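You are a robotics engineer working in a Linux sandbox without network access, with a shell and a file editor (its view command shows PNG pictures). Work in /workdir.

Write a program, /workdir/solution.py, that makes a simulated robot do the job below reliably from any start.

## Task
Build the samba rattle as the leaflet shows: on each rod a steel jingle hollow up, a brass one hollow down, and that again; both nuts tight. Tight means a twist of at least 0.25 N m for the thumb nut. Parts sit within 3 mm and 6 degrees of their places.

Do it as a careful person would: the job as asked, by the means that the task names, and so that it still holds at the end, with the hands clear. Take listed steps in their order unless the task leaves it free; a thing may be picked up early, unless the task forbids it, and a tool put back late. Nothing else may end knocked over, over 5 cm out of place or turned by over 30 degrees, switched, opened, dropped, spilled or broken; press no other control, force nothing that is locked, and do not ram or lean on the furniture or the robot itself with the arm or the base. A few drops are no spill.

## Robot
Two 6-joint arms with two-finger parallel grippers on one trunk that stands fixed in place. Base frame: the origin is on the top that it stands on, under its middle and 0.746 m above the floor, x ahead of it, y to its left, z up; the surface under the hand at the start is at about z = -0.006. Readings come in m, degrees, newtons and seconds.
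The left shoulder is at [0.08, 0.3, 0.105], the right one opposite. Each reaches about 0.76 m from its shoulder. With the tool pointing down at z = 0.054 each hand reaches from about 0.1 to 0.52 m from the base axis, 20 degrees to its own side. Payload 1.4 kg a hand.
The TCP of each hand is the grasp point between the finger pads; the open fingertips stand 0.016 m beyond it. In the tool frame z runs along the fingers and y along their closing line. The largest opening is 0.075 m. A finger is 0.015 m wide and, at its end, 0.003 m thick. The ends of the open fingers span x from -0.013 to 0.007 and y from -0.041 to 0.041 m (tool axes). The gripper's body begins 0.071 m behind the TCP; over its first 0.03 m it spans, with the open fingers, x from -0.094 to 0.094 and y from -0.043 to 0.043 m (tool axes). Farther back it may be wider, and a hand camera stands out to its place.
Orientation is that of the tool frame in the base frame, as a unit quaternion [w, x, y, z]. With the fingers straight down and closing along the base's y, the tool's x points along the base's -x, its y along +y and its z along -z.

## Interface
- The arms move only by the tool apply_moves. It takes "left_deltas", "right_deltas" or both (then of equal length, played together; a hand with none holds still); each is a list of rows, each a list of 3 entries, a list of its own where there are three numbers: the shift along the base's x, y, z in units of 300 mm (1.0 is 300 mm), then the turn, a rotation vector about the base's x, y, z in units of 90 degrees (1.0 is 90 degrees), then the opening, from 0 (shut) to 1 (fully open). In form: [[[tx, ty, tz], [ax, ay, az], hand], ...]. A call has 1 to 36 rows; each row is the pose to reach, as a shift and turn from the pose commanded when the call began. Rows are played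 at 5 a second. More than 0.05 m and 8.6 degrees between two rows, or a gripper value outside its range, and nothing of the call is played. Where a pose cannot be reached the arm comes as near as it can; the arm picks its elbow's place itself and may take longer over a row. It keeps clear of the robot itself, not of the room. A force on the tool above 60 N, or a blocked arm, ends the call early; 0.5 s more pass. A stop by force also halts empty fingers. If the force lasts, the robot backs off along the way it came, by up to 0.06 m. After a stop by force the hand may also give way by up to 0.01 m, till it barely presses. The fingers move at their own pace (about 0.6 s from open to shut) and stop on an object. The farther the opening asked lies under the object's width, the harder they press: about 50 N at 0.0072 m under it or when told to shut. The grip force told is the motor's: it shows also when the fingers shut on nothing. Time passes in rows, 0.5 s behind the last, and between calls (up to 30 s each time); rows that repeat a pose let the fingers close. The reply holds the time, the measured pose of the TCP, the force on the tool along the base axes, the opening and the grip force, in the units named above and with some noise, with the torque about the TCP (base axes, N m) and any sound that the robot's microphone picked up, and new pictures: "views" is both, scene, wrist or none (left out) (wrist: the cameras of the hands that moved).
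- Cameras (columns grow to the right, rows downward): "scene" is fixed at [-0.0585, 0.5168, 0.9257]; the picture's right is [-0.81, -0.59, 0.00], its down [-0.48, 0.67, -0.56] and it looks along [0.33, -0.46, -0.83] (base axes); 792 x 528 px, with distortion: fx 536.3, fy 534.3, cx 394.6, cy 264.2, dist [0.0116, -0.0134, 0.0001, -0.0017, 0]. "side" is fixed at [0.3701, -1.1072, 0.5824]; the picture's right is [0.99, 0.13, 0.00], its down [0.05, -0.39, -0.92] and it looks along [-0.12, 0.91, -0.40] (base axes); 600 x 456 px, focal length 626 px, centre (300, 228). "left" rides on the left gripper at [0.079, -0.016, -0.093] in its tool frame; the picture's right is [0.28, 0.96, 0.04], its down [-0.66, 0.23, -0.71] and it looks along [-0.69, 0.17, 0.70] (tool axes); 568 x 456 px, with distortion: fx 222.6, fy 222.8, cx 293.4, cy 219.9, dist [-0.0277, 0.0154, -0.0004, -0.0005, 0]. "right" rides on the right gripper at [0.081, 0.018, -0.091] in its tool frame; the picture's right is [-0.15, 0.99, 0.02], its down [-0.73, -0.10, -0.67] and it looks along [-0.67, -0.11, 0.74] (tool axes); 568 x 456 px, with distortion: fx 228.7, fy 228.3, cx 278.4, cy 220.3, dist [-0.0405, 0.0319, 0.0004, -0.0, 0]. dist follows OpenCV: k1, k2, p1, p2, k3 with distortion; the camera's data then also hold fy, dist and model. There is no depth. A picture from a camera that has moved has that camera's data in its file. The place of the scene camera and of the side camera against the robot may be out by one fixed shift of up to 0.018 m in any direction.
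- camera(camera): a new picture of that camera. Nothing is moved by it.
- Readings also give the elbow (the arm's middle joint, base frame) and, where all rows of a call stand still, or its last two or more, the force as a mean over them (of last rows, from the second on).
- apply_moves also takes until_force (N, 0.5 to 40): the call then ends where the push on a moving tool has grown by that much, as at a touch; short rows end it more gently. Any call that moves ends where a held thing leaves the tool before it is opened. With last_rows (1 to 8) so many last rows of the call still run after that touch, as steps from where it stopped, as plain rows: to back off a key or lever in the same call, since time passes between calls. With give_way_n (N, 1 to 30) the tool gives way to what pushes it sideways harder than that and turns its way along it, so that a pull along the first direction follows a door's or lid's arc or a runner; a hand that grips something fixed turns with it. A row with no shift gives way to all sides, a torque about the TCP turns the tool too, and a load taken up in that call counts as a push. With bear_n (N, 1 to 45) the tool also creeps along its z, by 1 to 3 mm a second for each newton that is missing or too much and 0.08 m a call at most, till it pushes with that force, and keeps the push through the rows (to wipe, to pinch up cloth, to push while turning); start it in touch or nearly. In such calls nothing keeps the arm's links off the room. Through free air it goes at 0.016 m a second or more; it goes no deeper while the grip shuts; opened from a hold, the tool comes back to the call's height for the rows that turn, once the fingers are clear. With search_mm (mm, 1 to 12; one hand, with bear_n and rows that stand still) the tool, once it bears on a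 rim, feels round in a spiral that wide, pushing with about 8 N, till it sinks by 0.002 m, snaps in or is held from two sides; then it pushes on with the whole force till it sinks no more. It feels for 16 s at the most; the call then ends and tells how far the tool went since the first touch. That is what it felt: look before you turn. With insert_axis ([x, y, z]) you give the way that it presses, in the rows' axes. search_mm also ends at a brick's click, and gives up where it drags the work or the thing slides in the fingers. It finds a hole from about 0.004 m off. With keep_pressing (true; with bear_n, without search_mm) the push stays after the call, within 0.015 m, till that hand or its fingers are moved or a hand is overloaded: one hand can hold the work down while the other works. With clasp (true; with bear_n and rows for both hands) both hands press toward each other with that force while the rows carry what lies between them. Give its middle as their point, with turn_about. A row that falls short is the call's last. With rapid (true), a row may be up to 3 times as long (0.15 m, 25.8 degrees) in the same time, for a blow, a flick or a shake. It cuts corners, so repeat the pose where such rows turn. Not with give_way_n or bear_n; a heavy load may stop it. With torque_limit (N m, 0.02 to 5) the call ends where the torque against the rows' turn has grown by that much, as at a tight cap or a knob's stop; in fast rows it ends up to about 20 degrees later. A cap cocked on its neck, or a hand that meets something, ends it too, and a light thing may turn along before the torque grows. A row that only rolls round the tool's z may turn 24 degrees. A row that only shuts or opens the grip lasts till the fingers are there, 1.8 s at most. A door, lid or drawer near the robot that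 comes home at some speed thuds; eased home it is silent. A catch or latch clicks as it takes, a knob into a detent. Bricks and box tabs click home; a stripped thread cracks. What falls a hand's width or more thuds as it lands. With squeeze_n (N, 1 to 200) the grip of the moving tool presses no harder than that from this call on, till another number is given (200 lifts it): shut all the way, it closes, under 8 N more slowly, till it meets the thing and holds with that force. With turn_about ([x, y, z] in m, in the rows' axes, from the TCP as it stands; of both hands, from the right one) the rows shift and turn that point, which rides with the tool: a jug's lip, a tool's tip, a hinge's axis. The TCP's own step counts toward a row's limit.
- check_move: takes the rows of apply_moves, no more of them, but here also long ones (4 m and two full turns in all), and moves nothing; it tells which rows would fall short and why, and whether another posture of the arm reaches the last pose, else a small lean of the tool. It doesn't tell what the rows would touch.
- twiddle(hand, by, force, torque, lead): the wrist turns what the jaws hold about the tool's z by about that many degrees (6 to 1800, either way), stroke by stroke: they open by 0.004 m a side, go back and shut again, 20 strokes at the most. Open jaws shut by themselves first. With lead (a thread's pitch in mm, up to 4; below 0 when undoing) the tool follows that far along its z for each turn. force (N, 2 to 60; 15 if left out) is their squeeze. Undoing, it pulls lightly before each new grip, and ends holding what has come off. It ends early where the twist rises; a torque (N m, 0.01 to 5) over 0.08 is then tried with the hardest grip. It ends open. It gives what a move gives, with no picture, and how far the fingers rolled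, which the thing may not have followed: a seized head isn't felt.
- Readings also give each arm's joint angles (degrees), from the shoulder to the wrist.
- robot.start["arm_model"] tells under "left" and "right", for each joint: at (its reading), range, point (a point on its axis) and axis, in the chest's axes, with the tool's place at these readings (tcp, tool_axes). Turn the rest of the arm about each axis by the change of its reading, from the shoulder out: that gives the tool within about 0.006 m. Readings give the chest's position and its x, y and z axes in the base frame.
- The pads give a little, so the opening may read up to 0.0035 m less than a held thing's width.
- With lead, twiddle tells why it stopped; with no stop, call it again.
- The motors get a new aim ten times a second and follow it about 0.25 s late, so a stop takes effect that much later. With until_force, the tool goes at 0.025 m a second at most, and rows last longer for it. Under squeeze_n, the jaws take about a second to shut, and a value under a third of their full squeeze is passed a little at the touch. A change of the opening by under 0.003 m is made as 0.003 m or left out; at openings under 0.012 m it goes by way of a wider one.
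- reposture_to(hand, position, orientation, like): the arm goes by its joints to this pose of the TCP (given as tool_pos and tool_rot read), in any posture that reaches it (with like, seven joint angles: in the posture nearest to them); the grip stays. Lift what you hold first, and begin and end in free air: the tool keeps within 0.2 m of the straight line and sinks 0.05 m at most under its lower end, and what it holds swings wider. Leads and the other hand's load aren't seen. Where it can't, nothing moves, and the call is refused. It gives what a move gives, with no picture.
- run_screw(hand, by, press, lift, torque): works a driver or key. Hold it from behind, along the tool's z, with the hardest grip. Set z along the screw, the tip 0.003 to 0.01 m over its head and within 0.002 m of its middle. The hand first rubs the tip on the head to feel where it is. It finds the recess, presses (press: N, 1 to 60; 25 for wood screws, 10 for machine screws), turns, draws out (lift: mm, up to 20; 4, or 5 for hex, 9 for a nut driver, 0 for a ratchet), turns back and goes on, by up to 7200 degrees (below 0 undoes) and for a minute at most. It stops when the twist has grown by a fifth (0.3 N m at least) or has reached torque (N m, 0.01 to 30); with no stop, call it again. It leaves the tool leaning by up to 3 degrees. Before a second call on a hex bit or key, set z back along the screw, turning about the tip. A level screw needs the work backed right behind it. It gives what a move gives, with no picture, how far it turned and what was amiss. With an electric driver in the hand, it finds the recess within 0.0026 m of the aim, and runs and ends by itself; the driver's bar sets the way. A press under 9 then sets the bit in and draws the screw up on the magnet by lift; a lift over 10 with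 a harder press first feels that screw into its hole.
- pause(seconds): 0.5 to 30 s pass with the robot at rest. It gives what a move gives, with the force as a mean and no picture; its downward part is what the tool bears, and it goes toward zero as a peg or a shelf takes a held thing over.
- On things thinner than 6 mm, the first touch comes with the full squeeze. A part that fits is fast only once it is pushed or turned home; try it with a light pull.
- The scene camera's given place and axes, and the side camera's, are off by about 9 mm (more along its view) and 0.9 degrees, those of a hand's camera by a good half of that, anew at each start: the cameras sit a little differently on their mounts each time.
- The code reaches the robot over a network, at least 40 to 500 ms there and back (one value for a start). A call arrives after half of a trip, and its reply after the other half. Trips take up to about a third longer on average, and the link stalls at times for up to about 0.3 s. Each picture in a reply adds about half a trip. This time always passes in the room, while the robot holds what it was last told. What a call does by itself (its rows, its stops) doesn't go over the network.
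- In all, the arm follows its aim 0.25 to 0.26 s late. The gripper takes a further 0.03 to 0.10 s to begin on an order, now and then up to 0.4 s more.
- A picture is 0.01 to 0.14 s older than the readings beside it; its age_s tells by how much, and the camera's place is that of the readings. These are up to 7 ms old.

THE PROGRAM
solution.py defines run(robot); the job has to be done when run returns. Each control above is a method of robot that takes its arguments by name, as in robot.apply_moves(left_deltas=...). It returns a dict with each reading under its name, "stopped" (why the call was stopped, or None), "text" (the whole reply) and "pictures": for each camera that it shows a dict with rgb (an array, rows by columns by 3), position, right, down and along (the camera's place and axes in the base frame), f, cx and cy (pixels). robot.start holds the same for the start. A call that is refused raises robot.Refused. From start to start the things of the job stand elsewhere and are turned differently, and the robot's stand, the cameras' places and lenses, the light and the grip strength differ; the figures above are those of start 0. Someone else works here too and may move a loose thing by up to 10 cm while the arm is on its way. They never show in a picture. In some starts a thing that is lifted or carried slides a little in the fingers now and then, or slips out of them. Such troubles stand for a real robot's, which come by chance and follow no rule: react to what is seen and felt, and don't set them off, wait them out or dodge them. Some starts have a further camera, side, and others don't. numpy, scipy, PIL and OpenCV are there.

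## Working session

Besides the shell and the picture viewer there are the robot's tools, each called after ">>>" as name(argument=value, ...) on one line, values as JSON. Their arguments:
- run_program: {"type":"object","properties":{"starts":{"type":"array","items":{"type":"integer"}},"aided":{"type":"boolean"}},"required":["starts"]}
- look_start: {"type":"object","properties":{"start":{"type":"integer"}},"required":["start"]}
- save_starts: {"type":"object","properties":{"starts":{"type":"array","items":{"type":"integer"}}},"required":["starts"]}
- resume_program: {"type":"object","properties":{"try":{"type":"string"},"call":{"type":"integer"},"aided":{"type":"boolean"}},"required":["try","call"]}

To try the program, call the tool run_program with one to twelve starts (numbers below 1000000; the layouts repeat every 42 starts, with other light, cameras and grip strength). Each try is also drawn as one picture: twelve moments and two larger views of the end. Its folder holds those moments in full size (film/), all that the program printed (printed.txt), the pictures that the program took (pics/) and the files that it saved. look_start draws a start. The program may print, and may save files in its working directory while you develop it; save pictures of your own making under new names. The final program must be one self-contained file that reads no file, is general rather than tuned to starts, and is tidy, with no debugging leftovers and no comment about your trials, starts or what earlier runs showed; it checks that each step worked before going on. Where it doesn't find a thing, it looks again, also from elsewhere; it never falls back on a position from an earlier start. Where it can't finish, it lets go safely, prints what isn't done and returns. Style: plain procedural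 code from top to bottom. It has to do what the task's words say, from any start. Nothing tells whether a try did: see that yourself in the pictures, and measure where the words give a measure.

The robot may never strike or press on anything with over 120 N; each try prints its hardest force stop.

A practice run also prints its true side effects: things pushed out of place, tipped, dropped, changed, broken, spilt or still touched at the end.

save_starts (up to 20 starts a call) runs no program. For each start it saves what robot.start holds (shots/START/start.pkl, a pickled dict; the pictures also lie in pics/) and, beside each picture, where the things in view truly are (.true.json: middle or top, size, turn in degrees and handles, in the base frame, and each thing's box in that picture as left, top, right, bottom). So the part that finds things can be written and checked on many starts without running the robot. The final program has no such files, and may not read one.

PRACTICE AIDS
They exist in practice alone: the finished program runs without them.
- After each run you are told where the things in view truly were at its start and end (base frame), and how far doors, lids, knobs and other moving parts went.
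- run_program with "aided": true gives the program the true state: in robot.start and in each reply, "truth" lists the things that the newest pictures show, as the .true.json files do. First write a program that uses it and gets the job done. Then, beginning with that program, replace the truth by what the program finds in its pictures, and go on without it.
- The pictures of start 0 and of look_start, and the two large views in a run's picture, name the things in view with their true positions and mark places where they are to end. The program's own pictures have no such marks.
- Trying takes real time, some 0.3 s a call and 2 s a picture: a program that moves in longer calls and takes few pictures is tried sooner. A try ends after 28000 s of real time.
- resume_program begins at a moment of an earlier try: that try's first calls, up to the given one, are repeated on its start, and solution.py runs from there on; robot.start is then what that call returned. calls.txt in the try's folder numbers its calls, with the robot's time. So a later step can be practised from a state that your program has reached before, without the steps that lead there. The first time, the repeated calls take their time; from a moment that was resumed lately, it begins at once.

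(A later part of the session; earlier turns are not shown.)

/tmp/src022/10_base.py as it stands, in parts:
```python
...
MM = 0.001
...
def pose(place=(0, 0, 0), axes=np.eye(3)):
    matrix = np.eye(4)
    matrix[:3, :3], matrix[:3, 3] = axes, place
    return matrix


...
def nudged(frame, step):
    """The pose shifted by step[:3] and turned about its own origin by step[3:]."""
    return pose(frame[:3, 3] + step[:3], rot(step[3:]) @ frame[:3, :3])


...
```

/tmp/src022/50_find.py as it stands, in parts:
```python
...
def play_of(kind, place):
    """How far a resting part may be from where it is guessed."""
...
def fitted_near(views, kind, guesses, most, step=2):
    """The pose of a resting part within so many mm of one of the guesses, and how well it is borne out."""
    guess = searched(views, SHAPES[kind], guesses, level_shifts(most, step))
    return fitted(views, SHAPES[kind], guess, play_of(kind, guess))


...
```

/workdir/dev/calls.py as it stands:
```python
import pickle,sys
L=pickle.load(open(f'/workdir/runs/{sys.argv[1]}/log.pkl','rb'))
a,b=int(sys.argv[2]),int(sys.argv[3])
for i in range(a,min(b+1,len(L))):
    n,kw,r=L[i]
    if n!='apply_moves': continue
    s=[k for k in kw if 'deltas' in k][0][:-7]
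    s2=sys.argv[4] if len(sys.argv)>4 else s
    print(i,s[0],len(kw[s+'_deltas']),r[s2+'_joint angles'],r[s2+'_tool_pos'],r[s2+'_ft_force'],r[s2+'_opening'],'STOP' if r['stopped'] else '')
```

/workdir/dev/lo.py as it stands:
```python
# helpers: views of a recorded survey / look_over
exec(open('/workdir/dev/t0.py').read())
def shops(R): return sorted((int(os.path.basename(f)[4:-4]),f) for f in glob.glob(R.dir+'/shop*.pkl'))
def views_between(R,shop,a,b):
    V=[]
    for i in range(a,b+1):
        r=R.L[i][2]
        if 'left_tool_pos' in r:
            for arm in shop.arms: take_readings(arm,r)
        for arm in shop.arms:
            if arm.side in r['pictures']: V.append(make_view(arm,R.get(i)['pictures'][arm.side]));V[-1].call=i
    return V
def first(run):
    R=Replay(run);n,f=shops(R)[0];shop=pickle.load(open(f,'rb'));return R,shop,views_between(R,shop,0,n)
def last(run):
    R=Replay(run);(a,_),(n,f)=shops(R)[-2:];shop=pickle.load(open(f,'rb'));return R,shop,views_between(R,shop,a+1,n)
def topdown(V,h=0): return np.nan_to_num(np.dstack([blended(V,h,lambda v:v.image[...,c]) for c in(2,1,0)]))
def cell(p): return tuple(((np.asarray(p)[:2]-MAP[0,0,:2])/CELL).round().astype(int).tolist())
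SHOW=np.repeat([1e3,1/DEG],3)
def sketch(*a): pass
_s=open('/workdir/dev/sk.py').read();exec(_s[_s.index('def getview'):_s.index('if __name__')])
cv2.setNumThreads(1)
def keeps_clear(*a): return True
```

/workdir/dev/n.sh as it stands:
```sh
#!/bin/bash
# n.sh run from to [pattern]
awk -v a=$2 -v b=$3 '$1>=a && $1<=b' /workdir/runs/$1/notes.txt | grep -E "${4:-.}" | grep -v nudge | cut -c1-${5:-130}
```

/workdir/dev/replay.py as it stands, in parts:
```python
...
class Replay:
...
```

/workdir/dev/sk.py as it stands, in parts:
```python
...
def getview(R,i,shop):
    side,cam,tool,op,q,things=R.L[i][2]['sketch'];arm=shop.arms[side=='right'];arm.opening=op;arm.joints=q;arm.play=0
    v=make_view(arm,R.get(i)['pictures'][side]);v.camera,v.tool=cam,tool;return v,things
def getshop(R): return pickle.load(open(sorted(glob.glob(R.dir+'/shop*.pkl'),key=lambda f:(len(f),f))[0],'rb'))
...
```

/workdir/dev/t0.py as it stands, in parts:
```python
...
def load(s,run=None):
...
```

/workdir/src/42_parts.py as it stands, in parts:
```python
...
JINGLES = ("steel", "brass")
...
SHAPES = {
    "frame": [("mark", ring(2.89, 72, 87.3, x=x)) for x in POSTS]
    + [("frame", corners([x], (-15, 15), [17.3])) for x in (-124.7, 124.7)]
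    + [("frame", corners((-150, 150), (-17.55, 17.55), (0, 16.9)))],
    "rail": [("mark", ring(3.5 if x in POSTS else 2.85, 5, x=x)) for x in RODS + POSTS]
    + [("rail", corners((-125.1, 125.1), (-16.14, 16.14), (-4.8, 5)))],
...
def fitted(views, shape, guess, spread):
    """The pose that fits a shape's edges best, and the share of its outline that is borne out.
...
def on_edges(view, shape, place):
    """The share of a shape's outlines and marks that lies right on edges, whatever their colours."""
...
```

```bash
cd /workdir && python3 dev/calls.py 025_start23 96 103; python3 - <<'E'
import pickle
L=pickle.load(open('/workdir/runs/025_start23/log.pkl','rb'))
for i in (99,100,101,102): print(i,L[i][0],L[i][2].get('text','')[:300])
E
dev/n.sh 025_start19 118 400 "frame|PLAN|TROUBLE|!!|sunk|down" | cut -c1-110 | awk 'NR<8 || NR>38' | head -50; cat dev/sk.py | tail -20
```

```text
96 l 8 [10.5, 23.5, 0.0, 87.9, 65.8, 91.7, 4.2] [0.398, 0.2393, 0.0716] [-1.6, -0.2, 0.5] 0.016 
97 l 4 [10.4, 23.4, 0.0, 87.8, 65.9, 91.7, 4.2] [0.3978, 0.2397, 0.0723] [-2.6, 0.4, -0.9] 0.0301 
98 l 6 [10.3, 22.5, 0.0, 78.9, 75.5, 91.7, 4.1] [0.3969, 0.2407, 0.1167] [-1.7, 0.8, -1.4] 0.0301 
99 l 4 [10.5, 22.8, 0.0, 71.5, 82.4, 91.7, 4.1] [0.3959, 0.24, 0.1475] [-3.9, 1.4, -1.5] 0.0301 
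101 l 13 [43.7, 50.9, 0.0, 22.7, 79.1, 87.4, -10.8] [0.4327, -0.0551, 0.1648] [-0.8, -0.6, -0.2] 0.047 
102 l 4 [43.8, 51.3, 0.0, 24.3, 78.5, 87.4, -11.0] [0.4321, -0.0552, 0.1545] [2.2, -0.8, -0.1] 0.0301 
103 l 15 [0.2, -0.3, 0.0, 91.8, 83.5, 89.7, -0.6] [0.3021, 0.299, 0.1791] [2.6, -0.5, 1.0] 0.0746 
99 apply_moves time: 140.7
left_tool_pos: [0.3959, 0.24, 0.1475]
left_tool_rot: [0.031, 0.055, 0.998, 0.011]
left_ft_force: [-3.9, 1.4, -1.5]
left_torque: [0.02, -0.02, 0.0]
left_opening: 0.0301
left_grip_force: 0.1
left_joint angles: [10.5, 22.8, 0.0, 71.5, 82.4, 91.7, 4.1]
left_elbow: [0.18, 0.278, 0.3482]
right
100 camera taken
101 apply_moves time: 145.2
left_tool_pos: [0.4327, -0.0551, 0.1648]
left_tool_rot: [0.22, 0.449, 0.861, -0.088]
left_ft_force: [-0.8, -0.6, -0.2]
left_torque: [0.01, 0.01, 0.05]
left_opening: 0.047
left_grip_force: 0.1
left_joint angles: [43.7, 50.9, 0.0, 22.7, 79.1, 87.4, -10.8]
left_elbow: [0.2231, 0.1449, 0.272
102 apply_moves time: 146.6
left_tool_pos: [0.4321, -0.0552, 0.1545]
left_tool_rot: [0.209, 0.453, 0.863, -0.084]
left_ft_force: [2.2, -0.8, -0.1]
left_mean force: [1.92, -1.51, 0.66]
left_torque: [0.03, 0.0, 0.02]
left_opening: 0.0301
left_grip_force: 0.0
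left_joint angles: [43.8, 51.3, 0.0, 24.3, 78.5, 87.4, -11.
118 frame [ 0.43  1.33 -0.3   0.01  0.15 -0.23] 0.79
118 PLAN rail 0 left (0, 0, 0.3)
133 frame [ 0.58 -0.3   0.25  0.09 -0.31 -0.1 ] 0.73
142 sunk [ 0.21  0.01 10.23] [-0.6, 0.6, 0.2]
143 down [-0.94  0.83 24.56] [0.3, -0.2, 3.3]
147 frame [-0.48 -1.21  0.13  0.12  0.02 -0.29] 0.97
238 PLAN nut 106 left (-18, -18, 1.72)
352 frame [0.81 0.27 0.17 0.16 0.05 0.65] 0.8
354 frame [-0.21 -0.24 -0.21  0.16  0.23 -0.27] 0.89
356 frame [ 2.42  0.22 -0.09  0.1  -1.66 -0.04] 0.98
364 frame [ 0.24 -0.14  0.01  0.1  -1.6  -0.01] 0.97
366 frame [ 0.87  0.3  -0.96 -0.02 -1.37 -0.25] 0.98
366 sunk [ 1.41  0.13 -2.16] [-7.1, -0.8, 7.1]
368 frame [ 0.38  0.44  0.44  0.01 -1.55 -0.05] 0.98
375 frame [-0.07  0.29  0.3   0.09 -1.56  0.03] 0.98
377 frame [-2.2  -0.52  0.94  0.08  0.91  0.91] 0.97
377 sunk [0.42 0.43 8.02] [-1.1, 0.8, -0.8]
378 down [0.57 0.05 8.  ] [1.1, -0.1, 0.3]
382 frame [-2.36  0.28 -0.09  0.14 -0.39  0.01] 0.86
396 PLAN nut -106 left (-36, -36, 1.79)
exec(open('/workdir/dev/t0.py').read())
def getview(R,i,shop):
    side,cam,tool,op,q,things=R.L[i][2]['sketch'];arm=shop.arms[side=='right'];arm.opening=op;arm.joints=q;arm.play=0
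    v=make_view(arm,R.get(i)['pictures'][side]);v.camera,v.tool=cam,tool;return v,things
def getshop(R): return pickle.load(open(sorted(glob.glob(R.dir+'/shop*.pkl'),key=lambda f:(len(f),f))[0],'rb'))
def draw(v,things,sc,crop=None,gamma=0.75):
    im=cv2.resize((255*(bgr(v)/255)**gamma).astype(np.uint8),None,fx=sc,fy=sc,interpolation=cv2.INTER_CUBIC if sc>1 else cv2.INTER_AREA)
    m=v.mask;v.mask=hand_mask(v,True)
    for k,p in things:
        for c,_,uv,_ in silhouettes(v,SHAPES[k] if isinstance(k,str) else assembly(k),p): dots(im,uv,(0,0,255) if isinstance(k,str) and k!='frame' else (255,0,255),sc)
    v.mask=m
    if crop is not None: c=[int(x*sc) for x in crop];im=im[c[1]:c[3],c[0]:c[2]]
    return im
if __name__=='__main__':
    R=Replay(sys.argv[1]);cols=int(sys.argv[2]);sc=float(sys.argv[3]);A=sys.argv[4:];crop=None;shop=getshop(R)
    if ',' in A[0]: crop=list(map(int,A.pop(0).split(',')))
    I=[]
    for a in A: a=list(map(int,a.split('-')));I+=[i for i in range(a[0],min(a[-1]+1,len(R.L))) if R.L[i][2]['pictures']]
    ims=[draw(*getview(R,i,shop),sc,crop) if 'sketch' in R.L[i][2] else cv2.resize(list(R.get(i)['pictures'].values())[0]['rgb'][...,::-1],None,fx=sc,fy=sc) for i in I]
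    mont(ims,cols,'/tmp/a.png',1,I)
```

```bash
cd /workdir && dev/n.sh 025_start19 238 356 | cut -c1-130; python3 dev/calls.py 025_start19 238 322; python3 dev/sk.py 025_start19 3 0.9 241 247 320 406 577 665
```

```text
238 PLAN nut 106 left (-18, -18, 1.72)
241 part [ 0.2   0.87 -0.45 -0.01  0.01 -2.81] 0.42
247 part [ 1.38  1.67  1.48  0.   -0.   -1.44] 0.25
256 gripped 24.8 59.8 [-2.    0.   12.67]
261 held [-3.17 -0.06  0.71 -1.44 -0.5   4.13] 5.5 0.77
261 frame [-0.07  0.44 -0.17 -0.02 -0.05  0.13] 0.84
263 held [-3.14 -0.17  0.61 -2.16 -0.17  5.89] 0.5 0.75
263 frame [-0.36  0.01 -0.25  0.02 -0.01 -0.05] 0.73
263 miss [-0.8  -1.   -7.61] 0.0
268 held [-3.25 -0.04  0.77 -1.58 -0.03  4.62] 1.8 0.77
268 frame [-0.03 -0.37 -0.05  0.04 -0.03  0.02] 0.72
268 miss [ 0.23 -0.08  1.2 ] 0.0
270 held [-3.24 -0.06  0.74 -1.75 -0.02  5.01] 3.4 0.76
270 frame [-1.23 -2.62 -1.39 -0.02 -0.02 -0.07] 0.6
270 sunk [-0.34  0.04 -2.17] [-1.0, -0.3, 3.9]
272 held [-3.23 -0.03  0.71 -1.62  0.06  4.94] 2.8 0.76
272 frame [ 0.33 -0.38  0.2   0.04 -0.01  0.06] 0.61
272 miss [-0.31 -1.32  1.67] 0.0
276 held [-3.24 -0.05  0.75 -1.6  -0.05  4.57] 3.1 0.72
276 frame [ 0.06 -0.21  0.02  0.02 -0.02  0.  ] 0.64
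276 miss [ 0.16 -0.41  0.75] 0.0
278 held [-3.21 -0.07  0.7  -1.6  -0.18  4.61] 4.8 0.76
278 frame [-0.71 -0.98 -0.92  0.03 -0.03  0.02] 0.52
278 sunk [ 0.92 -0.4  -2.84] [-1.7, -0.3, 4.9]
280 held [-3.18 -0.09  0.7  -1.21 -0.79  3.25] 3.5 0.72
280 frame [ 0.18  0.09 -0.25  0.04 -0.03  0.06] 0.66
280 miss [ 0.4  -0.88 -1.57] 0.0
283 held [-3.16 -0.07  0.65 -1.3  -0.54  3.62] 4.4 0.76
283 frame [-0.28 -0.01 -0.16  0.02 -0.02  0.05] 0.61
283 miss [0.1  0.04 0.46] 0.0
285 held [-3.24 -0.05  0.71 -1.58  0.04  4.55] 7.4 0.74
285 frame [-1.4  -2.3  -1.37  0.02  0.04 -0.01] 0.69
285 sunk [ 1.88  0.41 -3.28] [-0.6, -0.3, 4.4]
288 held [-3.2  -0.15  0.69 -2.2  -0.29  6.08] 0.6 0.73
288 frame [ 0.55 -0.28 -0.06  0.03 -0.    0.3 ] 0.81
288 miss [ 0.55 -1.11 -2.  ] 0.0
292 held [-3.25 -0.06  0.75 -1.65  0.12  4.65] 1.0 0.71
292 frame [ 0.14 -0.02 -0.22  0.01 -0.02  0.03] 0.76
292 miss [-0.06  0.07 -0.66] 0.0
294 held [-3.21 -0.07  0.71 -1.71 -0.25  4.99] 2.8 0.82
294 frame [-0.57 -1.08 -1.24  0.06 -0.03 -0.04] 0.62
294 sunk [ 1.24 -0.31 -2.77] [-0.6, -0.1, 4.1]
296 held [-3.13 -0.09  0.63 -1.62 -0.66  4.61] 1.6 0.71
296 frame [-0.08 -0.48 -0.03  0.01 -0.02 -0.01] 0.71
296 miss [ 0.68  1.58 -1.07] 0.0
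298 held [-3.23 -0.05  0.74 -1.64 -0.12  4.63] 1.6 0.78
298 frame [-0.26 -0.44 -0.2   0.04 -0.02  0.01] 0.73
298 miss [-0.55 -0.33  0.56] 0.0
305 held [-3.14 -0.04  0.63 -1.5  -0.11  4.68] 1.7 0.74
305 frame [ 0.2  -0.21 -0.08  0.02 -0.01  0.03] 0.69
305 miss [ 0.44 -0.16  0.72] 0.0
307 held [-3.23 -0.09  0.71 -1.96  0.04  5.51] 4.1 0.71
307 frame [-0.27 -0.34 -1.38 -0.01 -0.03 -0.1 ] 0.61
307 sunk [ 0.7  -1.64 -3.21] [-1.8, -0.4, 6.1]
309 held [-3.15 -0.11  0.65 -1.78 -0.53  4.87] 3.2 0.78
309 frame [-0.02 -0.22  0.01  0.04 -0.02  0.03] 0.7
309 miss [ 2.26 -0.09 -0.79] 0.0
311 held [-3.19 -0.08  0.66 -1.81  0.31  5.08] 3.6 0.75
311 frame [-0.13 -0.11 -0.01  0.01 -0.02 -0.02] 0.62
311 miss [0.38 0.04 0.73] 0.0
313 held [-3.2  -0.07  0.7  -1.55 -0.27  4.46] 5.6 0.72
313 frame [-1.77 -2.56 -0.99  0.04 -0.03 -0.01] 0.41
313 sunk [ 1.15  0.02 -2.88] [-1.6, 0.0, 5.1]
315 held [-3.27 -0.03  0.79 -1.69 -0.38  4.94] 5.1 0.72
315 frame [ 0.38  0.12  0.25  0.04 -0.02  0.28] 0.53
315 miss [ 0.57 -0.77  0.68] 0.0
317 held [-3.19 -0.07  0.69 -1.56 -0.44  4.58] 5.1 0.75
317 frame [-0.01  0.24  0.31  0.03 -0.02 -0.02] 0.51
317 miss [0.28 0.18 0.35] 0.0
319 held [-3.24 -0.06  0.81 -1.65 -0.55  4.66] 8.6 0.73
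319 frame [-3.2  -5.26 -1.55  0.06  0.04  0.27] 0.71
319 sunk [ 2.18  0.24 -3.51] [-2.5, -0.1, 4.1]
320 TROUBLE the frame has moved
352 frame [0.81 0.27 0.17 0.16 0.05 0.65] 0.8
354 held [-3.23 -0.09  0.9  -2.1  -0.49  5.55] 10.0 0.68
354 frame [-0.21 -0.24 -0.21  0.16  0.23 -0.27] 0.89
356 held [-3.27 -0.1   0.95 -2.16 -0.77  5.82] 0.7 0.69
356 frame [ 2.42  0.22 -0.09  0.1  -1.66 -0.04] 0.98
356 miss [-0.74  1.32 -7.44] -0.0
239 l 5 [23.6, 27.6, 0.0, 69.7, 78.5, 106.1, -94.5] [0.4733, 0.2155, 0.1461] [-2.2, 1.6, -1.0] 0.0554 
240 l 8 [23.5, 28.5, 0.0, 87.3, 60.6, 106.1, -95.7] [0.4722, 0.2172, 0.0635] [-0.4, -0.5, 2.0] 0.0554 
242 l 6 [23.5, 30.4, 0.0, 90.9, 55.5, 106.1, -95.4] [0.4716, 0.2172, 0.0351] [-0.9, -0.9, 1.7] 0.0384 
243 l 4 [23.5, 30.4, 0.0, 91.0, 55.3, 106.1, -95.4] [0.472, 0.2172, 0.0355] [0.4, -1.4, -0.2] 0.0384 
244 l 2 [23.5, 30.3, 0.0, 91.0, 55.2, 106.1, -95.4] [0.4725, 0.217, 0.0361] [2.0, -1.4, 0.3] 0.0384 
245 l 2 [23.6, 30.2, 0.0, 91.0, 55.4, 106.1, -95.4] [0.4718, 0.2166, 0.0369] [1.9, -1.7, -0.9] 0.0384 
246 l 8 [23.4, 31.5, 0.0, 93.5, 51.1, 106.0, -95.2] [0.4733, 0.2171, 0.0175] [-1.0, 0.5, 1.9] 0.0384 
248 l 3 [23.4, 31.9, 0.0, 93.5, 51.2, 107.4, -95.1] [0.4736, 0.2204, 0.0175] [-1.5, 0.3, 2.1] 0.0384 
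249 l 3 [23.5, 31.9, 0.0, 93.5, 51.1, 107.4, -95.2] [0.4736, 0.2195, 0.0171] [-1.5, 1.4, 3.1] 0.0384 
250 l 2 [23.6, 31.9, 0.0, 93.5, 51.1, 107.3, -95.1] [0.4736, 0.2191, 0.0169] [-1.5, 0.7, 4.4] 0.0384 
251 l 2 [23.6, 32.0, 0.0, 93.4, 51.3, 107.3, -95.2] [0.4736, 0.2192, 0.0168] [-2.7, 1.3, 4.4] 0.0384 
252 l 2 [23.6, 32.0, 0.0, 93.4, 51.3, 107.3, -95.2] [0.4736, 0.2192, 0.0168] [-2.1, 1.6, 3.4] 0.0384 
253 l 2 [23.6, 32.0, 0.0, 93.4, 51.3, 107.3, -95.2] [0.4736, 0.2192, 0.0168] [-2.9, 1.6, 4.4] 0.0384 
254 l 2 [23.7, 32.0, 0.0, 93.4, 51.3, 107.3, -95.1] [0.473, 0.2185, 0.0169] [-1.8, -0.2, 2.9] 0.0384 
255 l 2 [23.7, 32.0, 0.0, 93.3, 51.3, 107.3, -95.1] [0.4732, 0.2187, 0.0168] [-1.2, 0.4, 3.8] 0.0384 
256 l 4 [23.6, 32.0, 0.0, 93.3, 51.4, 107.4, -95.1] [0.4731, 0.219, 0.0172] [-1.3, 0.9, 2.0] 0.0248 
257 l 6 [23.4, 31.3, 0.0, 90.5, 56.4, 106.6, -95.2] [0.4702, 0.2204, 0.0317] [0.2, -0.9, -2.2] 0.0248 
258 l 5 [23.3, 27.6, 0.0, 69.7, 80.2, 106.6, -95.4] [0.4689, 0.2216, 0.147] [-0.4, 0.2, -0.6] 0.0248 
259 l 17 [3.0, -16.3, 0.0, 103.8, 85.1, 89.8, -30.3] [0.2422, 0.3123, 0.1859] [1.4, -0.7, 2.6] 0.0248 
260 l 17 [-20.6, 15.8, 0.0, 85.2, 85.2, 74.7, 41.1] [0.3534, 0.3337, 0.1493] [-2.4, -0.1, -1.5] 0.0248 
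262 l 5 [-20.3, 20.5, 0.0, 87.7, 82.6, 74.8, 41.6] [0.3561, 0.3328, 0.1165] [-1.0, 0.6, -0.2] 0.0248 
264 l 3 [-20.2, 22.3, 0.0, 87.7, 83.0, 74.5, 41.6] [0.3552, 0.3313, 0.1087] [-2.1, 0.2, -0.8] 0.0248 
265 l 2 [-20.2, 22.4, 0.0, 87.6, 82.7, 74.5, 41.6] [0.357, 0.3318, 0.1079] [0.0, 1.0, -0.6] 0.0248 
266 l 2 [-20.3, 22.4, 0.0, 87.6, 82.9, 74.6, 41.6] [0.3559, 0.3321, 0.108] [-0.2, 0.4, 0.7] 0.0248 
267 l 2 [-20.3, 22.4, 0.0, 87.6, 82.9, 74.7, 41.6] [0.3558, 0.3324, 0.1077] [-0.3, -0.5, -0.4] 0.0248 
269 l 5 [-20.4, 23.5, 0.0, 87.3, 83.7, 74.0, 41.6] [0.3553, 0.3307, 0.1056] [-1.0, -0.3, 3.9] 0.0248 
271 l 7 [-20.4, 22.9, 0.0, 87.1, 83.6, 74.0, 41.5] [0.3556, 0.331, 0.1088] [1.5, -0.3, -1.1] 0.0248 
273 l 2 [-20.4, 23.0, 0.0, 87.2, 83.9, 73.7, 41.5] [0.3547, 0.33, 0.1095] [-1.0, -0.4, 0.5] 0.0248 
274 l 2 [-20.4, 22.9, 0.0, 87.2, 83.6, 73.7, 41.5] [0.3562, 0.3304, 0.1093] [2.0, 0.9, 0.4] 0.0248 
275 l 2 [-20.5, 23.0, 0.0, 87.2, 83.9, 73.7, 41.5] [0.3552, 0.3306, 0.1093] [1.7, 0.3, 0.8] 0.0248 
277 l 6 [-20.6, 24.2, 0.0, 86.8, 84.8, 73.1, 41.5] [0.3541, 0.3293, 0.1067] [-1.7, -0.3, 4.9] 0.0248 
279 l 7 [-20.7, 23.2, 0.0, 86.8, 84.9, 73.0, 41.5] [0.354, 0.3294, 0.1115] [0.4, -0.1, 0.0] 0.0248 
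281 l 3 [-20.7, 23.3, 0.0, 86.9, 84.8, 72.7, 41.5] [0.3545, 0.3283, 0.1113] [-1.0, -0.3, 1.6] 0.0248 
282 l 2 [-20.8, 23.8, 0.0, 86.9, 84.8, 72.7, 41.5] [0.3541, 0.3288, 0.1091] [0.1, -0.6, -0.1] 0.0248 
284 l 5 [-20.9, 25.5, 0.0, 86.2, 86.2, 71.8, 41.5] [0.3534, 0.3267, 0.1064] [-0.6, -0.3, 4.4] 0.0248 
286 l 7 [-20.9, 25.2, 0.0, 86.1, 86.4, 71.6, 41.4] [0.3535, 0.3266, 0.1086] [0.9, 0.8, -0.3] 0.0248 
287 l 4 [-19.2, 20.2, 0.0, 89.2, 82.3, 74.9, 42.2] [0.352, 0.3256, 0.1122] [1.9, 1.9, 0.2] 0.0248 
289 l 3 [-19.2, 20.4, 0.0, 89.5, 82.1, 74.3, 42.2] [0.3522, 0.3238, 0.1113] [-2.4, -0.9, -0.6] 0.0248 
290 l 2 [-19.3, 20.3, 0.0, 89.5, 81.6, 74.4, 42.1] [0.3539, 0.3253, 0.1104] [0.8, 0.6, -0.6] 0.0248 
291 l 2 [-19.3, 20.3, 0.0, 89.5, 81.9, 74.5, 42.2] [0.3525, 0.3253, 0.1108] [2.0, 1.3, 0.9] 0.0248 
293 l 6 [-19.3, 22.0, 0.0, 89.1, 82.9, 74.0, 42.2] [0.3517, 0.3235, 0.1066] [-0.6, -0.1, 4.1] 0.0248 
295 l 7 [-19.2, 21.1, 0.0, 88.9, 83.0, 73.9, 42.2] [0.3522, 0.3225, 0.1113] [2.4, 1.0, 0.3] 0.0248 
297 l 3 [-19.2, 21.1, 0.0, 89.0, 82.4, 74.3, 42.2] [0.353, 0.3245, 0.1095] [-1.7, -0.5, -1.0] 0.0248 
299 l 2 [-19.2, 21.1, 0.0, 89.0, 82.4, 74.3, 42.2] [0.3528, 0.3245, 0.1097] [2.0, -0.4, 0.3] 0.0248 
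300 l 2 [-19.3, 21.1, 0.0, 89.0, 82.5, 74.3, 42.2] [0.3527, 0.3248, 0.1098] [1.9, 0.2, -0.2] 0.0248 
301 l 2 [-19.3, 21.1, 0.0, 89.0, 82.5, 74.3, 42.2] [0.3527, 0.3248, 0.1098] [2.1, 0.2, 0.1] 0.0248 
302 l 2 [-19.3, 21.1, 0.0, 89.0, 83.1, 74.3, 42.2] [0.3507, 0.3237, 0.1104] [-0.9, 0.3, 0.1] 0.0248 
303 l 2 [-19.4, 21.1, 0.0, 89.0, 82.4, 74.3, 42.2] [0.3532, 0.3253, 0.1095] [0.7, -0.1, 0.5] 0.0248 
304 l 2 [-19.4, 21.1, 0.0, 89.2, 82.5, 74.3, 42.2] [0.3522, 0.325, 0.1092] [1.6, 0.3, 0.3] 0.0248 
306 l 6 [-19.6, 22.7, 0.0, 88.5, 83.8, 73.9, 42.2] [0.3506, 0.3243, 0.1067] [-1.8, -0.4, 6.1] 0.0248 
308 l 7 [-19.6, 21.9, 0.0, 88.5, 84.1, 73.7, 42.2] [0.3502, 0.3238, 0.111] [1.5, 0.9, -0.2] 0.0248 
310 l 3 [-19.6, 21.9, 0.0, 88.7, 83.3, 73.5, 42.2] [0.352, 0.3235, 0.1094] [0.5, -0.1, -0.8] 0.0248 
312 l 6 [-19.7, 23.5, 0.0, 88.3, 84.6, 72.5, 42.2] [0.3504, 0.321, 0.1067] [-1.6, 0.0, 5.1] 0.0248 
314 l 7 [-19.9, 22.8, 0.0, 88.4, 84.7, 72.4, 42.2] [0.3498, 0.3216, 0.1098] [1.4, 0.9, -0.7] 0.0248 
316 l 2 [-19.8, 22.9, 0.0, 88.4, 84.7, 72.2, 42.2] [0.3501, 0.3205, 0.1098] [0.5, 0.6, 0.5] 0.0248 
318 l 6 [-19.9, 24.7, 0.0, 88.2, 86.4, 70.8, 42.2] [0.3473, 0.316, 0.1064] [-2.5, -0.1, 4.1] 0.0248 
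320 l 7 [-19.9, 24.1, 0.0, 88.2, 86.6, 70.6, 42.2] [0.347, 0.3156, 0.1103] [2.1, 1.0, -0.4] 0.0248 
321 l 2 [-19.9, 24.0, 0.0, 88.2, 86.6, 70.6, 42.2] [0.3466, 0.3155, 0.1105] [0.3, -0.3, -0.2] 0.0248 
322 l 4 [-20.4, 17.4, 0.0, 87.9, 86.0, 68.6, 41.0] [0.3489, 0.3139, 0.1426] [0.3, 0.1, -1.1] 0.0248 
```

View /tmp/a.png

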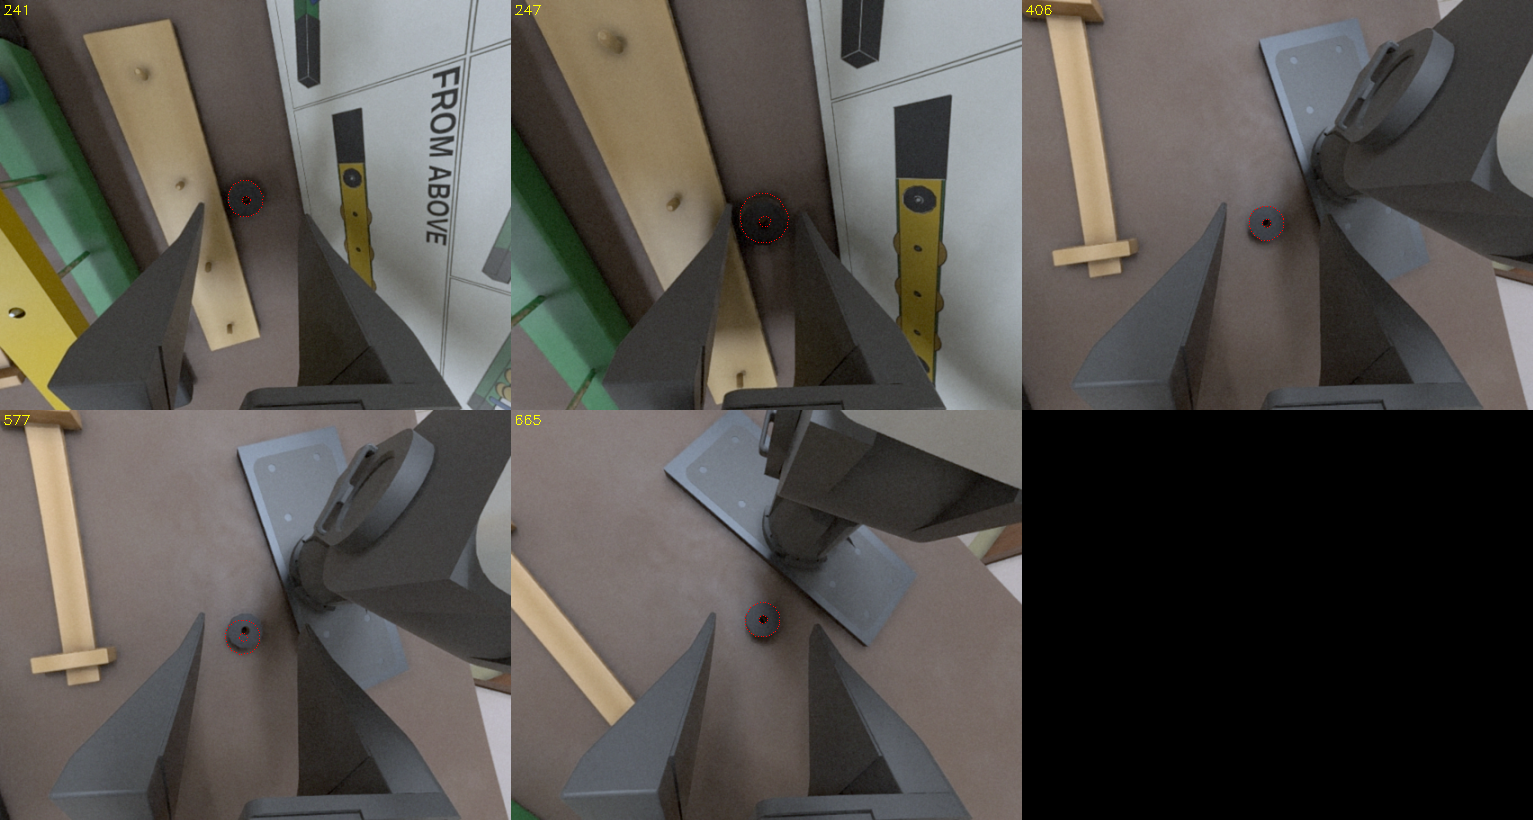

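```bash
cd /workdir && python3 dev/sk.py 025_start19 3 2.6 190,110,390,300 263 268 270 305 364 375
```

```text
(no output)
```

View /tmp/a.png

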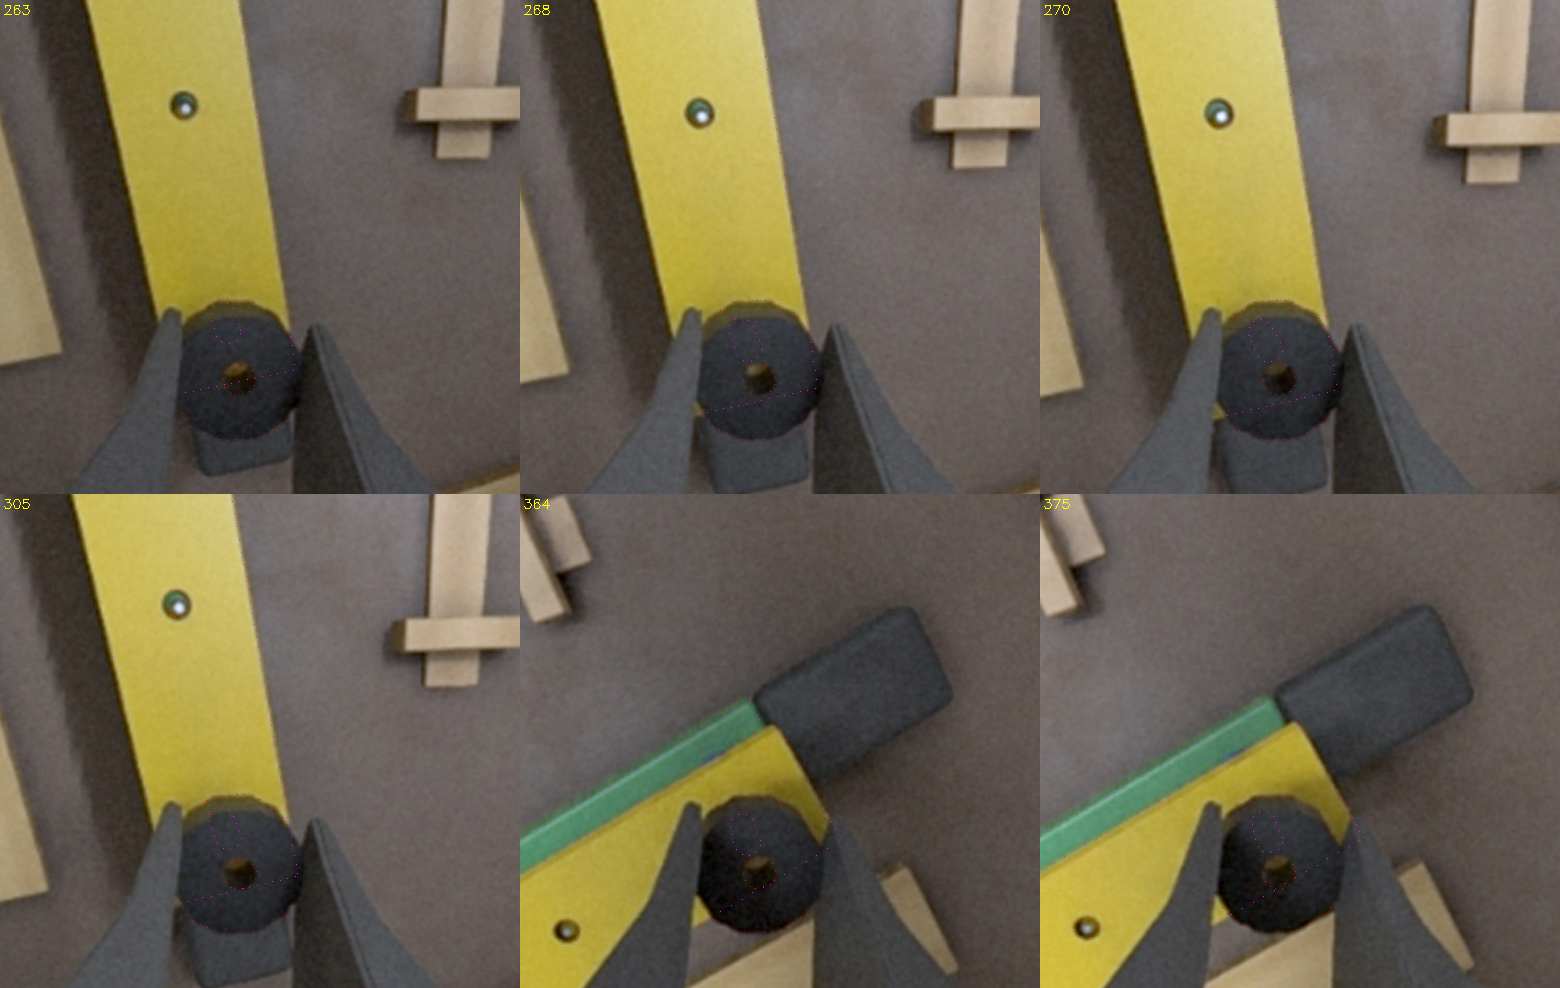

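```bash
cd /workdir && cat > dev/pecks.py <<'E'
import sys,glob,collections
H=collections.defaultdict(list)
for pre in sys.argv[1:]:
  for f in sorted(glob.glob(f'/workdir/runs/{pre}*/notes.txt')):
    kind=None;n=0
    for l in open(f):
        w=l.split()
        if len(w)<2: continue
        if w[1]=='PLAN': kind=w[2];n=0
        if w[1]=='sunk':
            n+=1
            d=float(l.split('[')[1].split(']')[0].split()[2])
            if d>5: H[kind].append(n)
for k,v in H.items(): print(k,sorted(collections.Counter(v).items()))
E
python3 dev/pecks.py 016 017 018 019 02
cat > /tmp/t.py <<'E'
exec(open('/workdir/dev/lo.py').read())
R=Replay('025_start19');shop=getshop(R)
for i in (241,247,406,488,577,665,669):
    v,things=getview(R,i,shop);k,p=things[-1]
    print(i,k,round(on_edges(v,SHAPES[k],p),2),round(fitted([v],SHAPES[k],p,play_of(k,p))[1],2),(p[:3,3]/MM).round(1))
E
python3 /tmp/t.py
```

```text
steel [(1, 55), (2, 2)]
brass [(1, 44), (2, 8), (5, 1)]
sleeve [(1, 37), (2, 1), (3, 1), (4, 1), (5, 1), (7, 1)]
rail [(1, 19), (2, 1)]
nut [(1, 34), (2, 3), (4, 3), (9, 1)]
241 nut 0.72 0.47 [467.5 235.5  10.1]
247 nut 0.28 0.29 [468.9 237.2  11.6]
406 nut 0.74 0.36 [138.4 328.6  11.8]
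488 nut 0.13 0.0 [-104.6 -260.4   13.3]
577 nut 0.25 0.32 [141.5 332.7   9.2]
665 nut 0.75 0.62 [138.2 328.7  11.4]
669 nut 0.74 0.59 [138.4 328.5  11.6]
```

```bash
cd /workdir && ls dev | tr '\n' ' '; echo; ls runs | sed 's/_start.*//' | uniq -c | tr '\n' ' '; echo; cat dev/t0.py; grep -l "cache/shop" dev/*.py; du -sh runs; df -h /workdir | tail -1
```

```text
ba1.pkl ba1.py ba2.pkl ba2.py bench.py cache calls.py drops.py drops_m.py e1.py e2.py e3.py ed.py feas.py finger.pkl fingerfit.py fingerfit2.py fr.py harness.py held_data.py held_eval.py held_eval2.py ins.py jobs.py kin.py lag.py lib0.py lib1.py lo.py m_drop.py m_first.py m_flip.py m_fric.py m_nut0.py m_nut1.py m_nut2.py m_nut3.py m_nut4.py m_one.py m_probe.py m_survey.py mkposes.py mkshops.py mont.py n.sh pecks.py pics.py poses.pkl reg.py replay.py sk.py slips.py state.py t0.py topdown.py truths.py vis0.py why.py 
      1 004       3 005       1 006      10 007       3 008       1 009       4 010       1 011       1 012       1 013       1 014       6 015       9 016       4 018       3 019       9 020       8 021       2 022       7 023       1 024       6 025 
import sys,time;sys.path.insert(0,'/workdir/dev')
from replay import *
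exec(source())
STARTS=(3,12,14,21,22,24,26,29,33,37)
def load(s,run=None):
    R=Replay(run or f'007_start{s}');arms=[make_arm(R,h) for h in('left','right')];V={}
    for a in arms:
        V[a.side]=[make_view(a,R.start['pictures'][a.side])]
        for i in range(1,len(R.L)):
            if 'left_tool_pos' not in R.L[i][2]: continue
            take_readings(a,R.L[i][2])
            if a.side in R.L[i][2]['pictures'] and a.joints[0]>-25*DEG: V[a.side].append(make_view(a,R.get(i)['pictures'][a.side]))
    T={}
    for _,_,r in R.L:
        for t in r.get('truth',[]): T[t['name'],tuple(np.round(t['centre'],2))]=t
    return R,arms,V,list(T.values())
def bgr(v): return np.clip(v.image[...,::-1],0,255).astype(np.uint8).copy()
def dots(im,uv,col,s=1):
    for u in uv:
        if np.abs(u).max()<3000: cv2.circle(im,(int(round((u[0]+.5)*s-.5)),int(round((u[1]+.5)*s-.5))),0 if s<3 else 1,col,-1)
def loadc(s,name='rough'):
    R,arms,V,T=load(s)
    for a,x in zip(arms,pickle.load(open(f'/workdir/dev/cache/{name}{s}.pkl','rb'))):
        a.errors,a.mount,a.balance=x
        for v in V[a.side]:
            v.image=v.image*a.balance;place_view(v);v.mask=hand_mask(v)
    return R,arms,V,T
NUTS={3:[(99,159),(193,149)],12:[(614-360,313),(657-360,354)],14:[(818-720,301),(920-720,228)],21:[(1172-1080,281),(1319-1080,271)],22:[(1622-1440,191),(1662-1440,189)],
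24:[(96,824-560),(137,880-560)],26:[(560-360,949-560),(534-360,1020-560)],29:[(831-720,803-560),(910-720,806-560)],33:[(1272-1080,762-560),(1295-1080,781-560)],37:[(1647-1440,781-560),(1658-1440,826-560)]}
NUTS={s:[np.array([(x/0.8+50)*CELL,(y/0.8+150)*CELL,0])+MAP[0,0] for x,y in v] for s,v in NUTS.items()}
def note(*a): pass
if os.path.exists('/tmp/a.png'): os.remove('/tmp/a.png')
dev/mkshops.py
dev/why.py
4.5G	runs
/dev/vda        252G  6.6G   75G   9% /
```

```bash
cd /workdir && cat dev/mkshops.py; cat > dev/part_eval.py <<'E'
exec(open('/workdir/dev/lo.py').read())
import collections
D=[]
for f in sorted(glob.glob('/workdir/runs/02*/notes.txt')+glob.glob('/workdir/runs/01[689]*/notes.txt')):
    run=f.split('/')[-2]
    try: R=Replay(run);shop=getshop(R)
    except Exception as e: continue
    prev=None
    for l in open(f):
        w=l.split()
        if len(w)>1 and w[1]=='PLAN': prev=None
        if len(w)>1 and w[1]=='part':
            i=int(w[0])
            try: v,things=getview(R,i,shop)
            except Exception as e: continue
            k,p=things[-1];st=np.array(l.split('[')[1].split(']')[0].split(),float)/SHOW
            if k in JINGLES and len(D)%3 and float(w[-1])>0.6: prev=i;continue
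            prior=nudged(p,-st)
            v.image=v.image.astype(np.float16);v.arm.reply=None
            D.append((run,i,k,v,prior,p,12 if prev is None else 3));prev=i
print(len(D),collections.Counter(d[2] for d in D))
pickle.dump(D,open('/tmp/parts.pkl','wb'))
E
python3 dev/part_eval.py; ls -la /tmp/parts.pkl
```

```text
# offline survey for all layouts -> dev/cache/shop<s>.pkl
exec(open('/workdir/dev/lo.py').read())
for s in list(range(42))[int(sys.argv[1])::2] if len(sys.argv)==2 else map(int,sys.argv[2:]):
    runs=[os.path.basename(d) for d in sorted(glob.glob(f'/workdir/runs/*_start{s}')) if os.path.exists(d+'/shop55.pkl')]
    log=[]
    def note(*a): log.append(a)
    if runs: shop=open_shop(Replay(runs[-1]));survey(shop)
    else:
        R,arms,V,T=load(s);arms[0].other,arms[1].other=arms[::-1]
        for a in arms: find_mount(a,V[a.side]);rough_calibration(a,V[a.side])
        views=V['left']+V['right'];fine_calibration(arms,views)
        shop=SimpleNamespace(robot=R,arms=arms,frame=pose(axes=rot(UP*np.pi/2)),built=[],empty=[],failed=[],table=table_map(views));take_stock(shop,views)
        shop.pegs=[p.place for p in shop.loose if on_peg(p.kind,p.place)]
    shop.robot=None
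    for a in shop.arms: a.robot=None;a.reply={};a.joints=a.aim=FOLDED
    pickle.dump(shop,open(f'/workdir/dev/cache/shop{s}.pkl','wb'))
    sup=[([l[-1] for l in log if l[0]=='find' and norm(l[2]*MM-p.place[:3,3])<1e-6][0],p.kind) for p in shop.loose]
    if len(shop.loose)!=17 or len(shop.pegs)!=12 or min(sup)[0]<0.55 or max(lean(p.place) for p in shop.loose)>0.1: print(s,len(shop.loose),len(shop.pegs),min(sup),[(p.kind,round(lean(p.place)/DEG)) for p in shop.loose if lean(p.place)>0.1],flush=True)
315 Counter({'nut': 118, 'sleeve': 91, 'rail': 54, 'steel': 32, 'brass': 18, 'frame': 2})
-rw-r--r-- 1 agent agent 573259605 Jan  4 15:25 /tmp/parts.pkl
```

```bash
cd /workdir && cat > /tmp/t.py <<'E'
exec(open('/workdir/dev/lo.py').read())
D=pickle.load(open('/tmp/parts.pkl','rb'))
import collections
S=collections.defaultdict(list)
for run,i,k,v,prior,p,most in D:
    v=SimpleNamespace(**vars(v));v.image=v.image.astype(np.float32);v.likeness={}
    a,sa=fitted_near([v],k,[prior],most,1);ea=on_edges(v,SHAPES[k],a)
    b,sb=fitted([v],SHAPES[k],prior,play_of(k,prior));eb=on_edges(v,SHAPES[k],b)
    # a wrong place: 45 mm aside
    w=pose(v.tool[:3,0]*[0.05,0.05,0])@prior
    c,sc=fitted_near([v],k,[w],most,1);ec=on_edges(v,SHAPES[k],c)
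    S[k,most].append((sa,ea,sb,eb,sc,ec))
    if min(sa,ea)<0.45 or eb>ea+0.1: print(run,i,k,most,'search %.2f %.2f  prior %.2f %.2f'%(sa,ea,sb,eb),((a-b)[:3,3]/MM).round(1))
for k,v in S.items():
    v=np.array(v);print(k,len(v),'sup',np.percentile(v[:,0],[0,10,50]).round(2),'edg',np.percentile(v[:,1],[0,10,50]).round(2),'false sup',np.percentile(v[:,4],[50,90,100]).round(2),'false edg',np.percentile(v[:,5],[50,90,100]).round(2))
E
python3 /tmp/t.py
```

```text
016_start0 214 brass 3 search 0.29 0.50  prior 0.29 0.49 [-0.1  0.   0. ]
016_start0 428 brass 3 search 0.31 0.52  prior 0.32 0.52 [-0.9 -0.2  0.4]
016_start25 255 steel 3 search 0.40 0.66  prior 0.40 0.66 [0. 0. 0.]
016_start30 682 nut 12 search 0.35 0.35  prior 0.33 0.25 [-1.3 -0.3  1.1]
016_start30 805 nut 12 search 0.47 0.36  prior 0.45 0.35 [0.7 1.  0. ]
016_start30 810 nut 3 search 0.36 0.28  prior 0.42 0.28 [-0.9 -2.  -0.8]
016_start4 204 brass 3 search 0.36 0.51  prior 0.36 0.51 [-0.1  0.   0. ]
016_start4 627 nut 3 search 0.54 0.54  prior 0.61 0.64 [-0.7 -0.1  0.2]
016_start6 213 brass 3 search 0.45 0.63  prior 0.45 0.63 [0. 0. 0.]
016_start6 270 brass 3 search 0.39 0.55  prior 0.40 0.55 [-0.1 -0.   0. ]
016_start6 638 rail 3 search 0.63 0.67  prior 0.69 0.88 [ 1.  -1.5 -2. ]
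016_start6 730 nut 12 search 0.00 0.00  prior 0.00 0.00 [9. 2. 0.]
016_start7 528 sleeve 3 search 0.36 0.38  prior 0.36 0.38 [-0.3  0.1  0.2]
018_start29 84 brass 3 search 0.02 0.17  prior 0.02 0.15 [-1.5  1.3  0.5]
018_start29 305 brass 3 search 0.30 0.56  prior 0.09 0.14 [-1.5 -0.3 -1.8]
018_start29 413 sleeve 3 search 0.09 0.08  prior 0.02 0.09 [ 4.7  6.2 -0.6]
018_start72 405 nut 3 search 0.03 0.31  prior 0.09 0.19 [-3.   2.8 -1.5]
019_start19 156 nut 12 search 0.29 0.32  prior 0.46 0.69 [ 1.8  0.1 -0.6]
019_start19 484 nut 12 search 0.34 0.30  prior 0.43 0.45 [-0.1  0.9  0.4]
019_start41 156 nut 3 search 0.40 0.26  prior 0.25 0.16 [-1.8 -1.2  0.8]
019_start9 238 nut 12 search 0.00 0.06  prior 0.00 0.00 [11.   0.2 -0. ]
023_start19 222 nut 12 search 0.38 0.60  prior 0.40 0.60 [-0.  -0.1 -0.2]
023_start19 225 nut 3 search 0.30 0.24  prior 0.25 0.43 [-0.2 -2.7  1.4]
023_start19 288 nut 12 search 0.40 0.71  prior 0.37 0.70 [-0. -0. -0.]
023_start22 270 nut 3 search 0.03 0.18  prior 0.03 0.16 [2.9 4.  0.6]
023_start23 276 nut 3 search 0.28 0.68  prior 0.31 0.67 [ 0.   0.1 -0.3]
023_start26 201 rail 12 search 0.16 0.62  prior 0.16 0.63 [0.  0.  0.1]
023_start26 263 rail 12 search 0.15 0.53  prior 0.17 0.63 [ 0.2 -0.   0.1]
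023_start26 469 rail 12 search 0.15 0.59  prior 0.15 0.60 [0.  0.  0.1]
023_start26 604 rail 12 search 0.19 0.67  prior 0.19 0.68 [0. 0. 0.]
023_start29 463 nut 12 search 0.27 0.24  prior 0.29 0.22 [-0.2  0.1  0.3]
025_start11 68 steel 3 search 0.11 0.26  prior 0.09 0.25 [ 0.2 -3.7 -0.2]
025_start11 70 steel 3 search 0.23 0.35  prior 0.26 0.38 [0.1 3.7 0.4]
025_start11 155 steel 3 search 0.45 0.79  prior 0.45 0.79 [-0.  -0.1 -0. ]
025_start11 157 steel 3 search 0.42 0.79  prior 0.42 0.79 [0. 0. 0.]
025_start11 269 brass 3 search 0.25 0.23  prior 0.08 0.12 [0.  3.4 1.5]
025_start11 538 nut 3 search 0.59 0.44  prior 0.59 0.44 [0. 0. 0.]
025_start11 549 nut 3 search 0.27 0.33  prior 0.32 0.44 [-0.2  4.9 -1.2]
025_start11 551 nut 3 search 0.45 0.33  prior 0.43 0.31 [0.1 0.2 0.1]
025_start11 704 nut 3 search 0.39 0.45  prior 0.47 0.44 [ 0.7 -0.7 -0.7]
025_start16 507 nut 3 search 0.53 0.42  prior 0.52 0.41 [ 0.1  0.  -0. ]
025_start16 510 nut 3 search 0.38 0.41  prior 0.38 0.41 [-0.  0.  0.]
025_start19 241 nut 12 search 0.42 0.72  prior 0.43 0.68 [-0.  -0.1 -0.3]
025_start19 247 nut 3 search 0.25 0.23  prior 0.34 0.48 [1.2 1.6 0.6]
025_start19 406 nut 12 search 0.36 0.74  prior 0.33 0.74 [-0.  -0.   0.1]
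025_start19 488 nut 12 search 0.00 0.14  prior 0.02 0.17 [ 4.9 -4.8  0.1]
025_start19 577 nut 12 search 0.32 0.27  prior 0.33 0.76 [ 3.   4.4 -2.7]
025_start2 218 steel 3 search 0.00 0.01  prior 0.00 0.00 [-0.8  0.1  0. ]
025_start2 735 nut 3 search 0.51 0.41  prior 0.51 0.41 [-0.   0.   0.1]
025_start2 738 nut 3 search 0.33 0.37  prior 0.35 0.38 [-0.1  0.2  0.1]
025_start2 747 nut 3 search 0.18 0.29  prior 0.18 0.25 [ 2.   2.  -0.6]
025_start2 749 nut 3 search 0.43 0.38  prior 0.43 0.38 [0. 0. 0.]
025_start23 204 rail 3 search 0.64 0.70  prior 0.71 0.85 [ 0.5 -0.5 -1.3]
025_start26 370 nut 3 search 0.25 0.19  prior 0.12 0.52 [ 0.9 -3.  -0.4]
('steel', 12) 7 sup [0.82 0.83 0.88] edg [0.69 0.73 0.76] false sup [0.   0.03 0.05] false edg [0.06 0.13 0.15]
('brass', 3) 13 sup [0.02 0.26 0.39] edg [0.17 0.29 0.56] false sup [0.   0.22 0.7 ] false edg [0.06 0.2  0.6 ]
('sleeve', 12) 42 sup [0.61 0.77 0.92] edg [0.6  0.69 0.75] false sup [0.   0.11 0.38] false edg [0.05 0.18 0.29]
('sleeve', 3) 49 sup [0.09 0.67 0.86] edg [0.08 0.6  0.7 ] false sup [0.   0.17 0.34] false edg [0.03 0.13 0.43]
('rail', 12) 30 sup [0.15 0.18 0.86] edg [0.53 0.67 0.9 ] false sup [0.74 0.88 0.88] false edg [0.76 0.83 0.83]
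('rail', 3) 24 sup [0.51 0.59 0.77] edg [0.67 0.75 0.83] false sup [0.65 0.82 0.84] false edg [0.69 0.75 0.79]
('nut', 12) 57 sup [0.   0.33 0.79] edg [0.   0.31 0.75] false sup [0.07 0.14 0.27] false edg [0.12 0.27 0.31]
('nut', 3) 61 sup [0.03 0.28 0.63] edg [0.18 0.29 0.68] false sup [0.   0.08 0.47] false edg [0.12 0.27 0.34]
('steel', 3) 25 sup [0.   0.3  0.57] edg [0.01 0.4  0.7 ] false sup [0.01 0.44 0.63] false edg [0.05 0.59 0.79]
('brass', 12) 5 sup [0.47 0.49 0.59] edg [0.45 0.49 0.56] false sup [0.   0.04 0.05] false edg [0.05 0.1  0.11]
('frame', 12) 1 sup [0.9 0.9 0.9] edg [0.86 0.86 0.86] false sup [0.83 0.83 0.83] false edg [0.71 0.71 0.71]
('frame', 3) 1 sup [0.79 0.79 0.79] edg [0.74 0.74 0.74] false sup [0.7 0.7 0.7] false edg [0.63 0.63 0.63]
```

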